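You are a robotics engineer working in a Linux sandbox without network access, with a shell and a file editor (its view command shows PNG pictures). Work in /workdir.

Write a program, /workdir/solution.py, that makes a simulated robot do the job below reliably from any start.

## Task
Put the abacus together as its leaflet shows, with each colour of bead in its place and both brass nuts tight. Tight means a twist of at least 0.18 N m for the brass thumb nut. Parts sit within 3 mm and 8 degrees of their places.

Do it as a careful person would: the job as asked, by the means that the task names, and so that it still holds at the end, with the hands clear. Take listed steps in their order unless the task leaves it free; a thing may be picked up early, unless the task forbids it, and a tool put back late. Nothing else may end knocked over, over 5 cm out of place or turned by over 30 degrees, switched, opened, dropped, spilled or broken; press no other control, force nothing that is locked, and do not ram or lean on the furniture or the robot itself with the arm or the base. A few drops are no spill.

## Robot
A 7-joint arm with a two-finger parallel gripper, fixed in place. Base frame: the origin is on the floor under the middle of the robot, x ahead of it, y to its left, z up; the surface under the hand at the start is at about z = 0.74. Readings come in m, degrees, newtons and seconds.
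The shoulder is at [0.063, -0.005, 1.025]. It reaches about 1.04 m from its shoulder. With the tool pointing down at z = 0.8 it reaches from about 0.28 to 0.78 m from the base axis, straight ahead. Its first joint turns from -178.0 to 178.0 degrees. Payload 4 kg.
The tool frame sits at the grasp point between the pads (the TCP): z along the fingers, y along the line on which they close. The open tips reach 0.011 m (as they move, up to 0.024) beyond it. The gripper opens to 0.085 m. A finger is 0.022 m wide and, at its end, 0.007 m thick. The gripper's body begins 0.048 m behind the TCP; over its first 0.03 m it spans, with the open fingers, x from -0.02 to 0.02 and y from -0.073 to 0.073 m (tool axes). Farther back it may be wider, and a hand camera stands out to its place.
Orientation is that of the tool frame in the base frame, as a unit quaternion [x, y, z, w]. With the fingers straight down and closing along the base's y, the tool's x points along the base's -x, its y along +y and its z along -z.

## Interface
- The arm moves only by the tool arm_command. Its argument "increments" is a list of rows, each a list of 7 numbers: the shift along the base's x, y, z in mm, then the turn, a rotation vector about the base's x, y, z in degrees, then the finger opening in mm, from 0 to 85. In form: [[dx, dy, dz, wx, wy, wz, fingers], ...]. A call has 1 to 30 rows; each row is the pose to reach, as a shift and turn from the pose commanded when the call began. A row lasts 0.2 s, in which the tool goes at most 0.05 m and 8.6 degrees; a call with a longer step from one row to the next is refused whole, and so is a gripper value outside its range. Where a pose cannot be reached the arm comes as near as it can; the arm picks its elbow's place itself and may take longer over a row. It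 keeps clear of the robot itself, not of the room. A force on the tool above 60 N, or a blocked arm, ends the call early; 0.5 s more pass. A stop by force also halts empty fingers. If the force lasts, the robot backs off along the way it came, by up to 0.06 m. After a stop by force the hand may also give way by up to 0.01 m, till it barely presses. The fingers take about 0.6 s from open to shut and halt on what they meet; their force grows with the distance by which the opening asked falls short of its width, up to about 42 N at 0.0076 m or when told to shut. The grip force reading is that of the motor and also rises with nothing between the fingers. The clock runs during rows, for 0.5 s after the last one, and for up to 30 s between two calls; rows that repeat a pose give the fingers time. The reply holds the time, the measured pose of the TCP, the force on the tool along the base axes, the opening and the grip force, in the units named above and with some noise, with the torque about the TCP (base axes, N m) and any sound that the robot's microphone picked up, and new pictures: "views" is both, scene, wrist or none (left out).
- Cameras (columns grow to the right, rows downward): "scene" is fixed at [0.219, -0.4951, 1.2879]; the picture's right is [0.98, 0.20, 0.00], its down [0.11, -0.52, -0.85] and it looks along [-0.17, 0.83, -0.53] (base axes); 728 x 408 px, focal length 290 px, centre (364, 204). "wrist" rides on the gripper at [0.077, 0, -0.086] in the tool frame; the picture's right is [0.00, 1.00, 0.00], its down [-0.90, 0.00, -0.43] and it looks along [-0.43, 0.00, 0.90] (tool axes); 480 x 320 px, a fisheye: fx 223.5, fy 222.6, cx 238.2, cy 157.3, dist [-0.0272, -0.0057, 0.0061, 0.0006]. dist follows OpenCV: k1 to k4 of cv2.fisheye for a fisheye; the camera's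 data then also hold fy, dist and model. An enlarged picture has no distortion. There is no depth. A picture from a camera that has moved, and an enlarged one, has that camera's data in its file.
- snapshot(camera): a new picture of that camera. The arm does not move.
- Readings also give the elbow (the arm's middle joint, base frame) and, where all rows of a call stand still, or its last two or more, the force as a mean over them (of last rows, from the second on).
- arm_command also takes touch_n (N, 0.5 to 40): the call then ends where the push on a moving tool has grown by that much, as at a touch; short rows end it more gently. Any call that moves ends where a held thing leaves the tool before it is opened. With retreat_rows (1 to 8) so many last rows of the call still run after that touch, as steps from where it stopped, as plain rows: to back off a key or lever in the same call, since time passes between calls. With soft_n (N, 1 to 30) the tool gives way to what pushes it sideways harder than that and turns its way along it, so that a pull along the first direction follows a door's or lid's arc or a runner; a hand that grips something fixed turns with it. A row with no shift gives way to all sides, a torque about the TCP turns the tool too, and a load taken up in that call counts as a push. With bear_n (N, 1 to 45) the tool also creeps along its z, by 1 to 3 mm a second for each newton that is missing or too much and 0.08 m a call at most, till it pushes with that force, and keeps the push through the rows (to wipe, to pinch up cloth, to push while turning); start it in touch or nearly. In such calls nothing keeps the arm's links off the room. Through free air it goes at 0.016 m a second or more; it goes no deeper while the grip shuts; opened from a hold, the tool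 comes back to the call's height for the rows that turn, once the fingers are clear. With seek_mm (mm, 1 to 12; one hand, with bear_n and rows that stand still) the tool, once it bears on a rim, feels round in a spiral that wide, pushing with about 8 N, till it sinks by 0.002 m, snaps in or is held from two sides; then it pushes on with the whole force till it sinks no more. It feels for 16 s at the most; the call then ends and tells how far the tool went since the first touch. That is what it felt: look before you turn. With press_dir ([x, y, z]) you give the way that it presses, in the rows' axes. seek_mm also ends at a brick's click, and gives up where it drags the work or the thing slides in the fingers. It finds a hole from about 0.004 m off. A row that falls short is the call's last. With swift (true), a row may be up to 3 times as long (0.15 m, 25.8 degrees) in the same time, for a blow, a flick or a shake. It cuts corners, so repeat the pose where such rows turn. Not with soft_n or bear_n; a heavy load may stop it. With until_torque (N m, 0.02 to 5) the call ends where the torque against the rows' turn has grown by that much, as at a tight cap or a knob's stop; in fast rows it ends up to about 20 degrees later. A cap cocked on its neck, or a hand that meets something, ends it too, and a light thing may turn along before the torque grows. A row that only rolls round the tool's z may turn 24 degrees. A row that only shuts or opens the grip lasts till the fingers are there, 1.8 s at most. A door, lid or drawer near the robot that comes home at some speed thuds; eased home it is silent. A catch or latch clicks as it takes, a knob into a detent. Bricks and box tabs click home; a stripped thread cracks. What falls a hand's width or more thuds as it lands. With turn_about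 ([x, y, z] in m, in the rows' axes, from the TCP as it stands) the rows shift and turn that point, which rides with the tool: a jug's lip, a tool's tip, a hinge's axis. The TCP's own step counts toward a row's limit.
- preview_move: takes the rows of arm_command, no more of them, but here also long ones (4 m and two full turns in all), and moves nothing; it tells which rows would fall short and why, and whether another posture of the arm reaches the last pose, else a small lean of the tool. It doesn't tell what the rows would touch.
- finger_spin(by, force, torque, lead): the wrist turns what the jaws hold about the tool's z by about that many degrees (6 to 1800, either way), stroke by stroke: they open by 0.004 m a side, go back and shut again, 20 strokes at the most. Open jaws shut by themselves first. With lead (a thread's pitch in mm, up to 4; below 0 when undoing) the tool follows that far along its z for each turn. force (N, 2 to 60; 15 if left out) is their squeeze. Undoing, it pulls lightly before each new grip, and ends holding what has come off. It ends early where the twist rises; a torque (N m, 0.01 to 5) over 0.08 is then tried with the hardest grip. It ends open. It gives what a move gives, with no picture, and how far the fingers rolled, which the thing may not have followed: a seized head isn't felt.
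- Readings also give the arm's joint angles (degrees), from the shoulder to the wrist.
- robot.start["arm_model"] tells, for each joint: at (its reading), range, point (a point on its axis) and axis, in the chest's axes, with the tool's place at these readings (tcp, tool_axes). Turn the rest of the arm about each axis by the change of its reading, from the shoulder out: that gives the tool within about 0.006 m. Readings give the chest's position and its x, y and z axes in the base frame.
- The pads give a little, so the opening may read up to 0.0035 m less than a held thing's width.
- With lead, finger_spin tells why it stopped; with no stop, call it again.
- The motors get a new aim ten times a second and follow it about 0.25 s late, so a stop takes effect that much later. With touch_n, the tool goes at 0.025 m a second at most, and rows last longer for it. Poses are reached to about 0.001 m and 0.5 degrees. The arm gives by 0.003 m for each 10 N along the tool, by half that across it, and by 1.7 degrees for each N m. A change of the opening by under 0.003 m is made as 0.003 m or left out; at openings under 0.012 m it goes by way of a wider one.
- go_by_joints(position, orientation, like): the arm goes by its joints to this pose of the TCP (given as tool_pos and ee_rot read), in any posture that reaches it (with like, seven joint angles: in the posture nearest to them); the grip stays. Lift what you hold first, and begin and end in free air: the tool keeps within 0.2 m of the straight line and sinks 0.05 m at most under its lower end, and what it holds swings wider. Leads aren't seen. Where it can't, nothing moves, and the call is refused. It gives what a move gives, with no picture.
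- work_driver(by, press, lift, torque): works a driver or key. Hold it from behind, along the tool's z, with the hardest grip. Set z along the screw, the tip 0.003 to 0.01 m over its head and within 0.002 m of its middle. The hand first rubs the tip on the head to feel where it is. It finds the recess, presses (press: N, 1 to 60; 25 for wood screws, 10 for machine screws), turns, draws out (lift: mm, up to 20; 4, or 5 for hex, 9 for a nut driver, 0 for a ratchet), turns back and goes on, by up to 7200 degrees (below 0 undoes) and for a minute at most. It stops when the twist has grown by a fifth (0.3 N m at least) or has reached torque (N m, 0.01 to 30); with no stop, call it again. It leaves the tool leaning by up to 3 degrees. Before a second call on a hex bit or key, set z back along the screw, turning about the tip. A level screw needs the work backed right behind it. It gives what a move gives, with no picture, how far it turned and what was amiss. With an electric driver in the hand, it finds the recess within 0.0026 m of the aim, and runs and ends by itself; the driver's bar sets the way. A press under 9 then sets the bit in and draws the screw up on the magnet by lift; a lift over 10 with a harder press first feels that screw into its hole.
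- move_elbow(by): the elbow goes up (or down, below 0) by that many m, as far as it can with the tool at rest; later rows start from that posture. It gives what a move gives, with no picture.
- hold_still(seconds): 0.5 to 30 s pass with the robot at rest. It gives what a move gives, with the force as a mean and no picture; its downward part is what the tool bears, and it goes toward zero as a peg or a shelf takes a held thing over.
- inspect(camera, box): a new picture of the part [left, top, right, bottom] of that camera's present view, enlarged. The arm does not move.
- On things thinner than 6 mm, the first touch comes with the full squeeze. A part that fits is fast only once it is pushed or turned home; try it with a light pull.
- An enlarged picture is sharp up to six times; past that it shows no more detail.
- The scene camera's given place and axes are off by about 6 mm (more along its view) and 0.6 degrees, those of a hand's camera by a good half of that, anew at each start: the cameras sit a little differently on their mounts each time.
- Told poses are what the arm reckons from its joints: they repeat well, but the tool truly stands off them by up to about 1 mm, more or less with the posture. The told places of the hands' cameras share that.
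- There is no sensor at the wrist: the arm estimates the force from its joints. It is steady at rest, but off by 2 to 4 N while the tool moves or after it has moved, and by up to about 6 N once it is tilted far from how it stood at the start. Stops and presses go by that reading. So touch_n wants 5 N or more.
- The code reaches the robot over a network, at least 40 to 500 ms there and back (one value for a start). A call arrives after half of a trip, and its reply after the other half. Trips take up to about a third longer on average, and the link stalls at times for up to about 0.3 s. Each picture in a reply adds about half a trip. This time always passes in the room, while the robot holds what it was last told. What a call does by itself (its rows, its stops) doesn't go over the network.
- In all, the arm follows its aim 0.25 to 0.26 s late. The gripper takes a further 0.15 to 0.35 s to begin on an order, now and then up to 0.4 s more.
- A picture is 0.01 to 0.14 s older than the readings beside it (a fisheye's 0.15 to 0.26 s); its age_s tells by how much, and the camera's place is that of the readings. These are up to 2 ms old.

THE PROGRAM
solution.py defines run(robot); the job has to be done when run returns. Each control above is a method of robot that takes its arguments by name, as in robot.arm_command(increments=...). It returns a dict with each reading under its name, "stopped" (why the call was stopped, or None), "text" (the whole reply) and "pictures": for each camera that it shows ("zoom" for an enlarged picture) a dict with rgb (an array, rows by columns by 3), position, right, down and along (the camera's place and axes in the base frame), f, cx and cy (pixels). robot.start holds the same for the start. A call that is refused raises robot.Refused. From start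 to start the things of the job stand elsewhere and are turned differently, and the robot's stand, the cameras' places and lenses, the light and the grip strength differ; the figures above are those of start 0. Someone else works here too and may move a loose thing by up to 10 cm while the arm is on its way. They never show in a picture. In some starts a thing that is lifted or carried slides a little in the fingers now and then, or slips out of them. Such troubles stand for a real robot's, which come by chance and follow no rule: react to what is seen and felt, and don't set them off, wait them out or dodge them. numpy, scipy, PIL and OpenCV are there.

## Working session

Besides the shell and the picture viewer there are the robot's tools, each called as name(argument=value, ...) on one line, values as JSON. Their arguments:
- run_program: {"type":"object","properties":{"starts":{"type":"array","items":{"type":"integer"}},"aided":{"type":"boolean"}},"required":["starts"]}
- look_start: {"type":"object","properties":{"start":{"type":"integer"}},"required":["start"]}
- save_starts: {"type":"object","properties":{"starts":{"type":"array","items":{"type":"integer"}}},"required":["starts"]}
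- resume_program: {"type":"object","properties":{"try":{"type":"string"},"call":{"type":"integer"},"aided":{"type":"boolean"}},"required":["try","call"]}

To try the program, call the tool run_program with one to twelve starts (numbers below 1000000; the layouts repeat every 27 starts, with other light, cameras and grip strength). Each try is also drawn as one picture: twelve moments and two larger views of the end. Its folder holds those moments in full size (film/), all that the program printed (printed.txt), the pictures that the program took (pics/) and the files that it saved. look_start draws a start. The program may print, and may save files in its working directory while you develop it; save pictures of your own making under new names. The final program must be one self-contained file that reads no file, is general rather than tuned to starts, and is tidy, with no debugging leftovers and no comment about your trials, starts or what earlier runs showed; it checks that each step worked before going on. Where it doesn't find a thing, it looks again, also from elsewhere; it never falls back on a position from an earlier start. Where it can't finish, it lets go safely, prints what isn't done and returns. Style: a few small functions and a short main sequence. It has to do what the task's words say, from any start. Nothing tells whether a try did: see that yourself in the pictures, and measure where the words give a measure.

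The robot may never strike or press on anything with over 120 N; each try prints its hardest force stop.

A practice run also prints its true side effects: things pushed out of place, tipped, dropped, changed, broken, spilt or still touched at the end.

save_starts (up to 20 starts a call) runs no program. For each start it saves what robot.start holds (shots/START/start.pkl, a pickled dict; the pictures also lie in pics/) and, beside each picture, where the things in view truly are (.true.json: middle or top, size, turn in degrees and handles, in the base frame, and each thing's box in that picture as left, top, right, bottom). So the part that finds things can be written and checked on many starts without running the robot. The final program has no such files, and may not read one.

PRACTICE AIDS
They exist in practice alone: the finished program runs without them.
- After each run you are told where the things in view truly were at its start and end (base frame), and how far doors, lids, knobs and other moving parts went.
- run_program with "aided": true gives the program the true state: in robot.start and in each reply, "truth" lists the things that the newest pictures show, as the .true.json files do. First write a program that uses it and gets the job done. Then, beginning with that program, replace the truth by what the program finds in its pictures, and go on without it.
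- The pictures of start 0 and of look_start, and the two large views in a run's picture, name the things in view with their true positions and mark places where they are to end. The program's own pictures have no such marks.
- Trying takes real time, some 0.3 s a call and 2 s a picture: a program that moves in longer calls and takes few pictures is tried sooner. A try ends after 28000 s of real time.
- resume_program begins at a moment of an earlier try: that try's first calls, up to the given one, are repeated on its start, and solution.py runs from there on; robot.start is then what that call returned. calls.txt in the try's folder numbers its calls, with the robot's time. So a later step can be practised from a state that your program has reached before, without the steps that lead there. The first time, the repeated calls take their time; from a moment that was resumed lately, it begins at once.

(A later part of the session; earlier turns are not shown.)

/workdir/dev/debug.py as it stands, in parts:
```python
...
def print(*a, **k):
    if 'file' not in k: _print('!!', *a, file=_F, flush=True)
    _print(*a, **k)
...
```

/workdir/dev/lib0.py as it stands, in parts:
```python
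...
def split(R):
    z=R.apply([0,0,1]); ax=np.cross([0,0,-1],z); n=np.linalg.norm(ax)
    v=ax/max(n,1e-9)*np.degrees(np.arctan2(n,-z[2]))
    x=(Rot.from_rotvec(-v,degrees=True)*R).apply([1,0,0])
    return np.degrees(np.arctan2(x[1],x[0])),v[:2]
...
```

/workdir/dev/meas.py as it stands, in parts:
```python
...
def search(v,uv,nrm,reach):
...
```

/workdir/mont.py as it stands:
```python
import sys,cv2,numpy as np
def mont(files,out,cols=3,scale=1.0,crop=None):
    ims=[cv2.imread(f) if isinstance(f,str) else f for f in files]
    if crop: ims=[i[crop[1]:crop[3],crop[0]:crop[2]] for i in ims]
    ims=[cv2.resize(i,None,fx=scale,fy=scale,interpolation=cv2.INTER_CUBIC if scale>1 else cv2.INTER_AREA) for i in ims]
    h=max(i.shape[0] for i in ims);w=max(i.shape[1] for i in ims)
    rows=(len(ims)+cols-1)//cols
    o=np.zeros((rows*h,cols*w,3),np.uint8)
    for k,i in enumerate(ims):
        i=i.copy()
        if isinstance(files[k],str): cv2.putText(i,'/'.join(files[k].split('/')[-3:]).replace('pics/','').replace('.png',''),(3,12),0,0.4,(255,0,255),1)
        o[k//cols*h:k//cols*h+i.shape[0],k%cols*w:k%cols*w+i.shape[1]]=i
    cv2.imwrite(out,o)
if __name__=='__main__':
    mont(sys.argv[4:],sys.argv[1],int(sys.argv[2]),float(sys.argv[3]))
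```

run_program(starts=[20,7,26,9])

```text
start 20: the program ran to its end; ended at 1372 s after 547 calls; force stops 0; side effects: none; picture: runs/015_start20/film.png
truly, at the start (base frame, m): abacus frame middle [0.585, 0.251, 0.854], turned -45.0 degrees; brown bead middle [0.587, 0.363, 0.759], turned -16.0 degrees; yellow bead middle [0.775, 0.056, 0.759], turned -4.0 degrees; brown bead middle [0.628, 0.042, 0.759], turned 144.0 degrees; brown bead middle [0.36, 0.328, 0.759], turned 89.0 degrees; yellow bead middle [0.361, 0.192, 0.759], turned 2.0 degrees; brown bead middle [0.91, 0.135, 0.753], turned -137.0 degrees; brown bead middle [0.502, 0.563, 0.75], turned -41.0 degrees; yellow bead middle [0.824, 0.005, 0.759], turned -136.0 degrees; brown bead middle [0.537, 0.022, 0.759], turned 111.0 degrees; brown bead middle [0.273, 0.339, 0.759], turned 117.0 degrees; yellow bead middle [0.674, 0.1, 0.759], turned 156.0 degrees; brown bead middle [0.207, 0.364, 0.759], turned 143.0 degrees; red bead middle [0.666, -0.042, 0.759], turned -141.0 degrees; red bead middle [0.31, 0.253, 0.759], turned 161.0 degrees; red bead middle [0.576, 0.111, 0.759], turned 36.0 degrees
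truly, at the end (base frame, m): abacus frame middle [0.584, 0.25, 0.854], turned -45.0 degrees; brown bead middle [0.619, 0.215, 0.79], turned -93.0 degrees; yellow bead middle [0.584, 0.25, 0.83], turned -35.0 degrees; brown bead middle [0.548, 0.286, 0.79], turned 106.0 degrees; brown bead middle [0.548, 0.285, 0.81], turned -4.0 degrees; yellow bead middle [0.584, 0.25, 0.81], turned -84.0 degrees; brown bead middle [0.618, 0.215, 0.85], turned 130.0 degrees; brown bead middle [0.548, 0.286, 0.83], turned -112.0 degrees; yellow bead middle [0.584, 0.25, 0.85], turned -173.0 degrees; brown bead middle [0.619, 0.214, 0.81], turned 69.0 degrees; brown bead middle [0.619, 0.214, 0.83], turned 52.0 degrees; yellow bead middle [0.584, 0.25, 0.79], turned 115.0 degrees; brown bead middle [0.549, 0.286, 0.85], turned 31.0 degrees; red bead middle [0.548, 0.286, 0.906], turned 171.0 degrees; red bead middle [0.583, 0.25, 0.906], turned 72.0 degrees; red bead middle [0.618, 0.215, 0.906], turned -9.0 degrees
Trying again: the brown bead is out of reach.
Trying again: the brown bead needs a better grip.
Trying again: the yellow bead does not lie as it was seen.
The abacus is together and both nuts are tight.

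start 7: the program ran to its end; ended at 1335 s after 493 calls; force stops 0; side effects: none; picture: runs/015_start7/film.png
truly, at the start (base frame, m): abacus frame middle [0.514, 0.251, 0.854], turned -45.0 degrees; brown bead middle [0.535, 0.325, 0.759], turned -131.0 degrees; yellow bead middle [0.657, -0.129, 0.759], turned 104.0 degrees; brown bead middle [0.5, 0.031, 0.759], turned -105.0 degrees; brown bead middle [0.281, 0.213, 0.759], turned 152.0 degrees; yellow bead middle [0.305, 0.378, 0.759], turned -114.0 degrees; brown bead middle [0.611, 0.02, 0.759], turned 49.0 degrees; brown bead middle [0.498, 0.387, 0.759], turned 54.0 degrees; yellow bead middle [0.751, 0.001, 0.759], turned -24.0 degrees; brown bead middle [0.573, -0.026, 0.759], turned 131.0 degrees; brown bead middle [0.358, 0.584, 0.759], turned -150.0 degrees; yellow bead middle [0.638, 0.256, 0.759], turned -115.0 degrees; brown bead middle [0.281, 0.509, 0.759], turned 75.0 degrees; red bead middle [0.623, 0.091, 0.759], turned 132.0 degrees; red bead middle [0.177, 0.439, 0.759], turned 106.0 degrees; red bead middle [0.392, 0.174, 0.759], turned 163.0 degrees
truly, at the end (base frame, m): abacus frame middle [0.514, 0.252, 0.854], turned -45.0 degrees; brown bead middle [0.55, 0.217, 0.79], turned 142.0 degrees; yellow bead middle [0.514, 0.252, 0.85], turned 82.0 degrees; brown bead middle [0.55, 0.217, 0.81], turned -136.0 degrees; brown bead middle [0.479, 0.287, 0.81], turned 43.0 degrees; yellow bead middle [0.514, 0.252, 0.81], turned 151.0 degrees; brown bead middle [0.55, 0.217, 0.83], turned -10.0 degrees; brown bead middle [0.479, 0.287, 0.79], turned -72.0 degrees; yellow bead middle [0.514, 0.252, 0.83], turned -71.0 degrees; brown bead middle [0.48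, 0.287, 0.83], turned 77.0 degrees; brown bead middle [0.479, 0.288, 0.85], turned 129.0 degrees; yellow bead middle [0.515, 0.252, 0.79], turned -172.0 degrees; brown bead middle [0.55, 0.217, 0.85], turned -38.0 degrees; red bead middle [0.514, 0.252, 0.906], turned 87.0 degrees; red bead middle [0.479, 0.287, 0.906], turned -12.0 degrees; red bead middle [0.55, 0.217, 0.906], turned 87.0 degrees
The abacus is together and both nuts are tight.

start 26: the program ran to its end; ended at 1412 s after 605 calls; force stops 0; side effects: none; picture: runs/015_start26/film.png
truly, at the start (base frame, m): abacus frame middle [0.585, 0.251, 0.854], turned -45.0 degrees; brown bead middle [0.448, 0.571, 0.759], turned 178.0 degrees; yellow bead middle [0.814, -0.08, 0.752], turned -112.0 degrees; brown bead middle [0.696, -0.094, 0.759], turned 167.0 degrees; brown bead middle [0.231, 0.423, 0.759], turned 149.0 degrees; yellow bead middle [0.462, 0.382, 0.759], turned 130.0 degrees; brown bead middle [0.508, 0.083, 0.759], turned -140.0 degrees; brown bead middle [0.304, 0.225, 0.753], turned -127.0 degrees; yellow bead middle [0.708, 0.126, 0.759], turned -161.0 degrees; brown bead middle [0.574, 0.011, 0.759], turned 83.0 degrees; brown bead middle [0.382, 0.209, 0.759], turned 66.0 degrees; yellow bead middle [0.923, 0.134, 0.75], turned 85.0 degrees; red bead middle [0.666, -0.042, 0.759], turned -141.0 degrees; red bead middle [0.339, 0.298, 0.759], turned 115.0 degrees; red bead middle [0.667, 0.064, 0.759], turned 62.0 degrees; white beam middle [0.329, 0.402, 0.757], turned 137.0 degrees
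truly, at the end (base frame, m): abacus frame middle [0.585, 0.251, 0.854], turned -45.0 degrees; brown bead middle [0.549, 0.286, 0.83], turned 90.0 degrees; yellow bead middle [0.585, 0.251, 0.85], turned -111.0 degrees; brown bead middle [0.62, 0.216, 0.85], turned 145.0 degrees; brown bead middle [0.549, 0.286, 0.85], turned 42.0 degrees; yellow bead middle [0.585, 0.251, 0.81], turned -8.0 degrees; brown bead middle [0.549, 0.286, 0.79], turned 167.0 degrees; brown bead middle [0.62, 0.215, 0.83], turned 148.0 degrees; yellow bead middle [0.584, 0.251, 0.79], turned 146.0 degrees; brown bead middle [0.62, 0.215, 0.81], turned 41.0 degrees; brown bead middle [0.55, 0.287, 0.81], turned -125.0 degrees; yellow bead middle [0.585, 0.251, 0.83], turned 17.0 degrees; brown bead middle [0.62, 0.215, 0.79], turned 38.0 degrees; red bead middle [0.55, 0.286, 0.906], turned 173.0 degrees; red bead middle [0.585, 0.25, 0.906], turned 25.0 degrees; red bead middle [0.62, 0.215, 0.906], turned 13.0 degrees
Trying again: a part slipped out of the fingers.
Trying again: the brown bead needs a better grip.
Trying again: the brown bead does not lie as it was seen.
Trying again: a part slipped out of the fingers.
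Trying again: the nut needs a better grip.
The abacus is together and both nuts are tight.

start 9: the program ran to its end; ended at 1286 s after 566 calls; force stops 0; side effects: none; picture: runs/015_start9/film.png
truly, at the start (base frame, m): abacus frame middle [0.585, 0.251, 0.854], turned -45.0 degrees; brown bead middle [0.64, 0.295, 0.759], turned 118.0 degrees; yellow bead middle [0.61, 0.047, 0.759], turned 137.0 degrees; brown bead middle [0.612, -0.045, 0.759], turned 137.0 degrees; brown bead middle [0.344, 0.385, 0.759], turned -114.0 degrees; yellow bead middle [0.433, 0.624, 0.75], turned 3.0 degrees; brown bead middle [0.699, 0.149, 0.759], turned -174.0 degrees; brown bead middle [0.481, 0.213, 0.759], turned -88.0 degrees; yellow bead middle [0.863, 0.152, 0.759], turned 115.0 degrees; brown bead middle [0.813, -0.016, 0.759], turned -140.0 degrees; brown bead middle [0.393, 0.284, 0.759], turned 120.0 degrees; yellow bead middle [0.578, 0.362, 0.759], turned -83.0 degrees; brown bead middle [0.473, 0.083, 0.759], turned -100.0 degrees; red bead middle [0.713, 0.035, 0.759], turned -48.0 degrees; red bead middle [0.249, 0.353, 0.759], turned -87.0 degrees; red bead middle [0.556, 0.101, 0.759], turned 60.0 degrees
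truly, at the end (base frame, m): abacus frame middle [0.584, 0.25, 0.854], turned -45.0 degrees; brown bead middle [0.619, 0.215, 0.79], turned 49.0 degrees; yellow bead middle [0.583, 0.25, 0.81], turned 97.0 degrees; brown bead middle [0.619, 0.215, 0.85], turned 96.0 degrees; brown bead middle [0.548, 0.285, 0.83], turned 109.0 degrees; yellow bead middle [0.584, 0.25, 0.85], turned -89.0 degrees; brown bead middle [0.619, 0.214, 0.81], turned 174.0 degrees; brown bead middle [0.548, 0.285, 0.79], turned -134.0 degrees; yellow bead middle [0.584, 0.25, 0.83], turned 22.0 degrees; brown bead middle [0.548, 0.285, 0.85], turned 173.0 degrees; brown bead middle [0.548, 0.285, 0.81], turned 41.0 degrees; yellow bead middle [0.583, 0.25, 0.79], turned 161.0 degrees; brown bead middle [0.619, 0.215, 0.83], turned -163.0 degrees; red bead middle [0.583, 0.25, 0.906], turned -100.0 degrees; red bead middle [0.548, 0.285, 0.906], turned 168.0 degrees; red bead middle [0.619, 0.216, 0.906], turned 2.0 degrees
Trying again: the brown bead does not lie as it was seen.
Trying again: a part slipped out of the fingers.
The abacus is together and both nuts are tight.
```

```bash
cd /workdir; python3 rep.py 015; cat > dev/ends.py <<'E'
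"""last two wrist views of each run + the scene's end"""
import sys; sys.path.insert(0,'/workdir/dev')
from ov import *
ims=[]
for d in sorted(glob.glob(f'/workdir/runs/{sys.argv[1]}*')):
    im=cv2.imread(d+'/film.png'); print(d[-12:],im.shape)
E
python3 dev/ends.py 015; ls runs/015_start20/film runs/015_start20/pics | head -30
```

```text
015_start7 stock 19 plans 38 close 86,86,86 track 66,68,80 check 69,69,80 is_fi 66,66,66 room 4.1 pitch 0 10 real 1815
   slide brown bead [ 50. 102.] v81 0.69 -2 0 -1 0 -9 0
   nut in -0.8,-18.1,-0.1 touch84.3 z83.8/540 seen -0.5,0.2,4.1 z81.1/720 z80.9/720 z81.9/192T
   nut in 0.7,-18.3,0.2 touch84.2 z83.1/540 seen 0.3,0.2,3.0 z81.2/720 z80.7/720 z81.9/170T
015_start9 stock 19 plans 41 close 4,7,90 track 66,71,79 check 72,75,83 is_fi 4,10,18 room 7.6 pitch -10 30 real 1749
   brown bead [-50.  42.] the brown bead does not lie as it was seen.
   slide beam [  0. 140.] v91 0.96 0 1 -2 0 0 0
   slide bar [  0. 196.] v115 0.75 1 1 -4 0 0 0
   LOST . 680/625 go<travel<line_up [ 23.5 435.8 914.8   0.6  -0.1   6.8]
   nut [-98. 212.] a part slipped out of the fingers.
   nut seen -2.0,3.4,-19.7 seen -3.0,2.4,-22.0 in 0.3,-19.4,0.2 touch85.3 z83.6/540 seen 0.6,-1.0,2.4 z79.6/720 z79.7/720 z81.6/183T
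   nut in 0.3,-17.7,0.6 touch84.1 z81.8/540 seen -0.1,-0.2,2.9 z80.1/720 z79.6/720 z82.0/180T
015_start20 stock 19 plans 41 close -1,0,87 track 66,71,78 check 79,82,83 is_fi 65,65,65 room 5.8 pitch 0 60 real 1823
   brown bead [-50. 102.] the brown bead is out of reach.
   brown bead [-50. 102.] the brown bead needs a better grip.
   yellow bead [  0. 102.] the yellow bead does not lie as it was seen.
   nut in -0.2,-18.5,0.1 touch84.7 z83.3/540 seen 0.2,-0.1,3.0 z81.0/720 z79.9/720 z81.7/183T
   nut in -0.6,-19.1,0.4 z82.8/540 seen 1.1,-0.6,3.2 z79.7/720 z80.2/720 z82.2/180T
015_start26 stock 20 plans 53 close 87,87,93 track 67,74,79 check 79,89,91 is_fi 16,17,19 room 9.5 pitch -30 30 real 1827
   LOST . 176/141 go<carry_near [ 30.9 438.5 819.1   0.2  -0.3  -2.9]
   brown bead [-50.  62.] a part slipped out of the fingers.
   brown bead [-50.  82.] the brown bead needs a better grip.
   brown bead [-50.  82.] the brown bead does not lie as it was seen.
   slide yellow bead [ 0. 82.] v73 0.91 1 0 2 0 0 0
   LOST . 599/485 go<carry_near [ 52.1 496.8 821.9   0.   -0.   80.9]
   beam [  0. 140.] a part slipped out of the fingers.
   nut [ 98. 212.] the nut needs a better grip.
   nut in 0.4,-19.7,0.3 z84.9/540 seen 0.2,-0.8,2.6 z80.7/720 z79.4/720 z82.2/182T
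   nut seen 0.5,2.9,-0.2 seen -0.5,-4.5,3.7 in -0.1,-19.3,0.7 touch85.2 z83.5/540 seen 0.4,0.0,4.6 z78.7/720 z79.3/720 z81.3/192T
/015_start20 (1000, 1280, 3)
/015_start26 (1000, 1280, 3)
s/015_start7 (1000, 1280, 3)
s/015_start9 (1000, 1280, 3)
runs/015_start20/film:
00_0s.png
01_39s.png
02_95s.png
03_161s.png
04_226s.png
05_316s.png
06_445s.png
07_618s.png
08_804s.png
09_1017s.png
10_1202s.png
11_1372s.png

runs/015_start20/pics:
000_scene.json
000_scene.png
000_wrist.json
000_wrist.png
001_wrist.json
001_wrist.png
006_zoom.json
006_zoom.png
009_zoom.json
009_zoom.png
011_zoom.json
011_zoom.png
013_zoom.json
013_zoom.png
016_zoom.json
```

View /workdir/runs/015_start26/film.png

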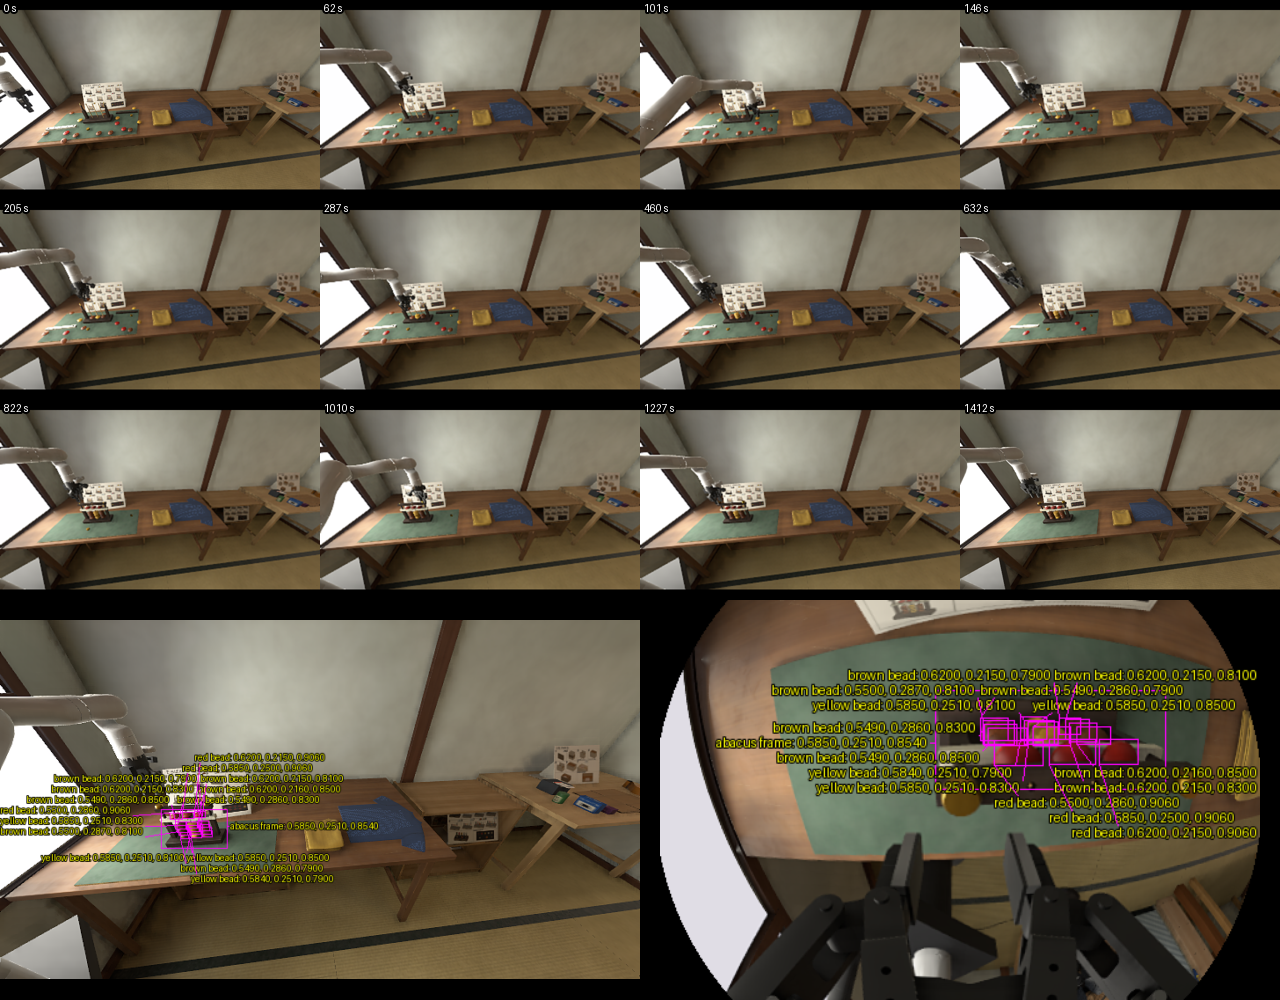

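```bash
cd /workdir && export OMP_NUM_THREADS=1; f() { grep -v "^    \. " runs/$1/dbg.txt | grep -v check_load | grep -B$3 -A$4 "$2" | sed -e 's/  */ /g' | cut -c1-170; }; f 015_start26 "brown bead does not lie" 19 2; echo; f 015_start20 "out of reach" 4 9; grep "track_frame" runs/015_start7/dbg.txt | tail -4 | cut -c1-90;  python3 dev/ov.py 015_start7 2 1.0 $(grep "track_frame frame 0.6" runs/015_start7/dbg.txt | awk '{print substr($1,2)}')
```

```text
 v54 close_in bead 0.97 d [ 0.4 0. -0.8] [-0.09, -0.11, 0.0]
 v54 close_in bead 0.97 d [-0. 0. 0.] [-0.01, 0.07, -0.0]
 plan brown bead [304.5 225. 752.6] tilt 33 sc 0.91 hold [ 7.6 0. 13.2] pitch -30 polar [ 42.6 331.4 767.8 3.1 0.1 2.4] room [44.3]
 v55 close_in bead 0.94 d [-0.1 -0.8 0.6] [-0.16, -0.02, 0.0]
 v55 close_in bead 0.94 d [-0. 0. -0.] [0.01, 0.0, -0.0]
 plan brown bead [304.8 224.2 753.1] tilt 33 sc 0.91 hold [ 7.6 0. 13.2] pitch -30 polar [ 42.5 331.1 768.2 3.2 -0. 2.5] room [44.6]
!! Trying again: the brown bead needs a better grip.
 v56 is_fitted bead 0.40 d [ -1.7 -0.2 -19.9] [1.76, -0.52, 0.0]
 v57 is_fitted bead 0.39 d [ -0.8 -0.7 -19.7] [1.48, -0.79, 0.0]
 plan brown bead [588.7 31.9 757.2] tilt 0 sc 0.97 hold [ 0. 0. 16.7] pitch 0 polar [ 3.5 529.7 773.9 -0. -0. -3.4] room [45.3]
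 v59 close_in bead 0.98 d [ 1.3 -0.1 1.3] [-0.02, -0.15, -0.0]
 v59 close_in bead 0.98 d [ 0. -0. 0.1] [-0.01, -0.03, 0.0]
 plan brown bead [590. 31.8 758.6] tilt 0 sc 0.97 hold [ 0. 0. 15.2] pitch 0 polar [ 3.4 531. 773.8 -0. -0. -3.4] room [44.]
 v60 close_in bead 0.98 d [ 0.1 0.1 -0.1] [-0.1, -0.12, -0.0]
 v60 close_in bead 0.98 d [-0. 0. 0.] [-0.02, 0.04, -0.0]
 plan brown bead [590.2 31.9 758.5] tilt 0 sc 0.97 hold [ 0. 0. 15.2] pitch 0 polar [ 3.4 531.1 773.7 -0. -0. -3.4] room [43.9]
 v61 close_in bead 0.98 d [-0.2 0.2 -0.8] [-0.08, -0.09, -0.0]
 v61 close_in bead 0.98 d [-0. -0. -0.] [0.01, 0.05, -0.0]
 plan brown bead [589.9 32.1 757.7] tilt 0 sc 0.97 hold [ 0. 0. 15.2] pitch 0 polar [ 3.5 530.9 772.9 -0. -0. -3.4] room [44.1]
!! Trying again: the brown bead does not lie as it was seen.
 v62 is_fitted bead 0.67 d [ 0.1 -0.9 -21.6] [1.54, -1.25, 0.0]
 v63 is_fitted bead 0.73 d [ 0.9 -0.1 -23. ] [-3.11, 0.78, 0.0]

 plan brown bead [500.4 563.4 749.3] tilt 0 sc 0.94 hold [-2.9 0. 16.4] pitch 10 polar [ 52. 712.2 765.7 9.9 -1.2 -7. ] room [15.3]
 v62 track_frame frame 0.88 d [ 0.2 -0.1 0. ] [0.0, 0.0, -0.22]
 v65 is_fitted bead 0.65 d [-0.6 0.4 -0.5] [0.65, 0.72, 0.0]
INSTALL brown bead [-50. 102.]
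!! Trying again: the brown bead is out of reach.
 v67 is_fitted bead 0.66 d [ 0.6 -1.3 -24.5] [1.93, 0.02, 0.0]
 v68 is_fitted bead 0.68 d [ 0.4 -0.8 -22.2] [-3.74, 2.67, 0.0]
 plan brown bead [909.2 137.9 750.7] tilt 27 sc 0.89 hold [-14.6 0. 14.2] pitch 60 polar [ 9. 853.9 769.8 29.4 17.1 40.7] room [18.8]
 v70 close_in bead 0.89 d [-1. 0.6 0.8] [2.16, 0.21, 0.0]
 v70 close_in bead 0.89 d [-0. -0. 0.] [-0.01, 0.01, -0.0]
 plan brown bead [908.3 138. 751.8] tilt 27 sc 0.89 hold [-13.3 0. 13.4] pitch 60 polar [ 9.1 854.1 769.7 28.5 17.8 39.2] room [18.1]
!! Trying again: the brown bead needs a better grip.
 v71 is_fitted bead 0.65 d [ 0.4 -1.6 -23.4] [2.07, 0.01, 0.0]
 v72 is_fitted bead 0.72 d [ 0.6 0. -22.6] [-3.38, 2.28, 0.0]
  v116 track_frame frame 0.80 d [-0.  -0.3  0. ] [0.0, 0.0, -0.07]
  v119 track_frame frame 0.68 d [-0.8 -0.2  0. ] [0.0, 0.0, -0.13]
  v130 track_frame frame 0.83 d [-0.1  0.4  0. ] [0.0, 0.0, -0.01]
  v133 track_frame frame 0.66 d [-0.1  0.2  0. ] [0.0, 0.0, -0.06]
```

View /workdir/tmp/a.png

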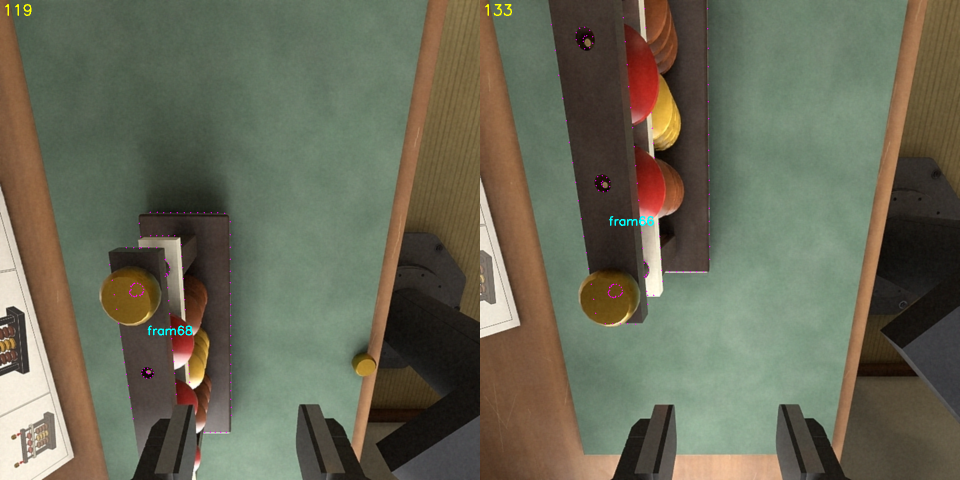

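```bash
cd /workdir && awk '/needs a better grip/{c++} c==1{print}' runs/015_start26/dbg.txt | grep "^    \. " | head -19 | sed -e 's/  */ /g' -e 's/ F \[[^]]*\]//' | cut -c1-210; grep -h "^    \. " runs/015*/dbg.txt | python3 -c "
import sys,re
for l in sys.stdin:
    m=re.search(r'err \[(.*?)\] ([\d.]+)',l)
    if m and (max(abs(float(x)) for x in m[1].split())>4 or float(m[2])>2) and '##' not in l: print(re.sub(' +',' ',l)[:200].strip())
" | head
```

```text
 . 334/266 go<travel<put_down [ 5.4 526.1 1040.3 -20.7 1.6 -3. ] err [-11.6 16.4 238.6] 9.59 op 41.5 T -0.02 q [0, 51, -17, 33, 10, 117, -8] ## None ['out of reach, approached as far as the arm can: row 19 (row
 . 341/271 go<feel<put_down [ 4.6 530.8 920.7 -24.6 2. -3.8] err [ -6.3 9.5 150. ] 5.36 op 41.2 T 0.18 q [-2, 58, -16, 43, 10, 105, -9]
 . 348/276 go<feel<put_down [ 3.8 534.9 802.7 -28.8 1.6 -3.5] err [-1.7 2.1 32. ] 1.21 op 41.2 T 0.26 q [-1, 69, -14, 42, 10, 99, -8]
 . 350/279 go<feel<put_down [ 3.5 537.1 773.9 -30.1 1.7 -3.3] err [ 0.7 -0.4 3.2] 0.34 op 41.2 T 0.29 q [-1, 73, -14, 39, 10, 99, -7]
 . 352/283 let_go<put_down [ 3.5 537.2 773.9 -30.1 1.8 -3.2] err [ 0.1 -0.1 0. ] 0.11 op 53.1 T 0.23 q [-1, 73, -14, 39, 10, 99, -7]
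 . 353/284 go<put_down [ 3.5 536.6 800.7 -30.1 1.8 -3.3] err [-0.6 0.1 -3.2] 0.00 op 53.1 T 0.23 q [-1, 70, -14, 39, 10, 101, -7]
 . 356/285 go<travel<is_fitted [ 3.5 535.3 1009.6 -22.9 1.7 -3.1] err [ 38.4 -168.3 -30.4] 50.60 op 53.1 T 0.01 q [2, 55, -4, 31, 1, 118, -4] ## None ['out of reach, approached as far as the arm can: row 7 (row
 . 357/286 go<travel<is_fitted [ 3.5 534.7 1014.8 -22.5 1.9 -3.3] err [ -40.1 -245.4 -25.2] 50.34 op 53.1 T -0.15 q [2, 54, -4, 31, 1, 118, -4] ## None ['out of reach, approached as far as the arm can: row 1 (r
 . 358/287 go<travel<overlook [ 3.5 533.7 1018.8 -21.8 1.7 -3.3] err [ 56.4 2.3 -21.2] 36.05 op 53.1 T 0.16 q [2, 53, -4, 32, 1, 117, -4] ## None ['out of reach, approached as far as the arm can: row 1 (row 1: 
 . 360/289 go<travel<close_in [ 3.5 533.5 1022.6 -21.8 1.7 -3.2] err [ 3.8 0.5 213.7] 21.91 op 53.1 T -0.03 q [2, 53, -4, 31, 1, 118, -4] ## None ['out of reach, approached as far as the arm can: row 1 (row 1: 
 . 362/291 go<travel<close_in [ 3.5 533.2 1027.2 -21.3 2. -3. ] err [ 2.2 0.6 218.4] 21.45 op 53.1 T 0.01 q [1, 53, -7, 31, 3, 118, -5] ## None ['out of reach, approached as far as the arm can: row 1 (row 1: jo
 . 363/293 go<travel<close_in [ 3.4 533.2 1033.5 -20.6 2.1 -3.6] err [ 2. 0.1 224.8] 20.75 op 53.1 T 0.05 q [1, 52, -7, 31, 3, 117, -5] ## None ['out of reach, approached as far as the arm can: row 1 (row 1: jo
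 . 367/296 go<travel<is_fitted [ 22.1 535.5 1039.5 -0.1 -0.1 -67. ] err [ 0.4 0.3 -0.5] 0.17 op 53.1 T 0.09 q [22, 32, 0, 64, 0, 84, -67]
 . 369/297 go<travel<is_fitted [ 25.9 637.6 1039.5 -0.2 -0.1 -70.8] err [-0.1 -0.4 -0.5] 0.28 op 53.1 T -0.03 q [26, 52, 1, 26, -1, 102, -70]
 . 372/298 go<travel<overlook [ 3.6 478.3 1040.7 14. 0. -0.1] err [-1. 0.4 0.7] 0.04 op 53.1 T -0.05 q [-3, 14, -8, 93, 3, 59, -2]
 . 376/301 go<travel<close_in [ 3.4 531.9 810.2 0.1 0.2 -3.4] err [ 0.9 -0.3 0.1] 0.27 op 53.1 T -0.01 q [0, 45, -5, 86, 4, 49, -7]
 . 378/303 go<pick_up [ 3.5 530.7 795.8 -0.2 -0.1 -3.6] err [-0.2 0. -0.4] 0.32 op 53.1 T 0.08 q [1, 46, -5, 87, 5, 48, -7]
 . 380/304 go<feel<pick_up [ 3.5 530.9 774.6 0. 0. -3.3] err [-0. 0.1 0.4] 0.15 op 53.1 T -0.03 q [0, 48, -6, 88, 6, 45, -8]
 . 382/308 grip<pick_up [ 3.5 530.8 774.8 0. 0. -3.3] err [-0.1 -0.1 0.2] 0.00 op 41.2 T -0.03 q [0, 48, -6, 88, 6, 45, -8]
. 445/332 go<travel<put_down [ 47.5 512.4 939.3 45.2 -2.3 -2.6] err [ -0. -0.3 134.4] 0.36 op 42.1 F [1.0, 2.9, 0.3] T -0.09 q [69, 18, 25, 131, 19, -14, -25]
. 308/248 go<travel<close_in [ 43.4 310.2 1040.3 6.9 -14.1 -153. ] err [ -0.4 -0.1 238.6] 0.42 op 53.1 F [-0.9, 1.6, -1.0] T 0.08 q [86, -3, 26, 112, 18, 68, -176]
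. 321/254 go<travel<close_in [ 42.6 312. 865.6 3.2 -0.1 2.4] err [-0.8 0.3 68.5] 0.14 op 53.1 F [-1.9, 0.7, -0.6] T -0.1 q [1, 25, -53, 128, 33, 39, -33]
. 341/271 go<feel<put_down [ 4.6 530.8 920.7 -24.6 2. -3.8] err [ -6.3 9.5 150. ] 5.36 op 41.2 F [-0.5, 2.1, -0.9] T 0.18 q [-2, 58, -16, 43, 10, 105, -9]
. 348/276 go<feel<put_down [ 3.8 534.9 802.7 -28.8 1.6 -3.5] err [-1.7 2.1 32. ] 1.21 op 41.2 F [-0.6, 2.2, -1.0] T 0.26 q [-1, 69, -14, 42, 10, 99, -8]
. 608/488 go<travel<is_fitted [ 30. 515.2 1039.6 0.1 0.1 -54.4] err [-14.8 21.6 -0.4] 20.56 op 34.8 F [-2.0, 1.3, -0.7] T 0.0 q [36, 29, 10, 69, -5, 82, -50]
. 659/527 go<travel<line_up [ 30.1 514.3 1040. -0.1 -0.1 -54.7] err [-16.1 21.9 0. ] 20.33 op 24.1 F [-0.3, 2.5, -1.0] T 0.0 q [44, 30, 25, 70, -12, 83, -45]
. 1133/1289 go<travel<put_down [ 49.5 514.9 907.4 10. -0.7 -4.5] err [ 0.2 0. 99.3] 0.11 op 25.5 F [-1.7, 0.7, -0.4] T -0.08 q [36, 31, -20, 96, 16, 46, -18]
. 584/495 go<travel<line_up [ 33. 467.5 1039.7 0.1 -0.1 -64.2] err [ 1.6 16.2 -0.3] 13.85 op 24.1 F [1.8, -0.7, -1.5] T 0.18 q [53, 24, 30, 80, -12, 79, -54]
. 510/438 go<travel<line_up [ 30.7 532.1 1040.5 -0.1 -0.1 -48.3] err [-3.2 35. 0.5] 27.61 op 23.9 F [0.0, -0.4, -1.2] T -0.12 q [48, 33, 33, 66, -17, 86, -36]
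```

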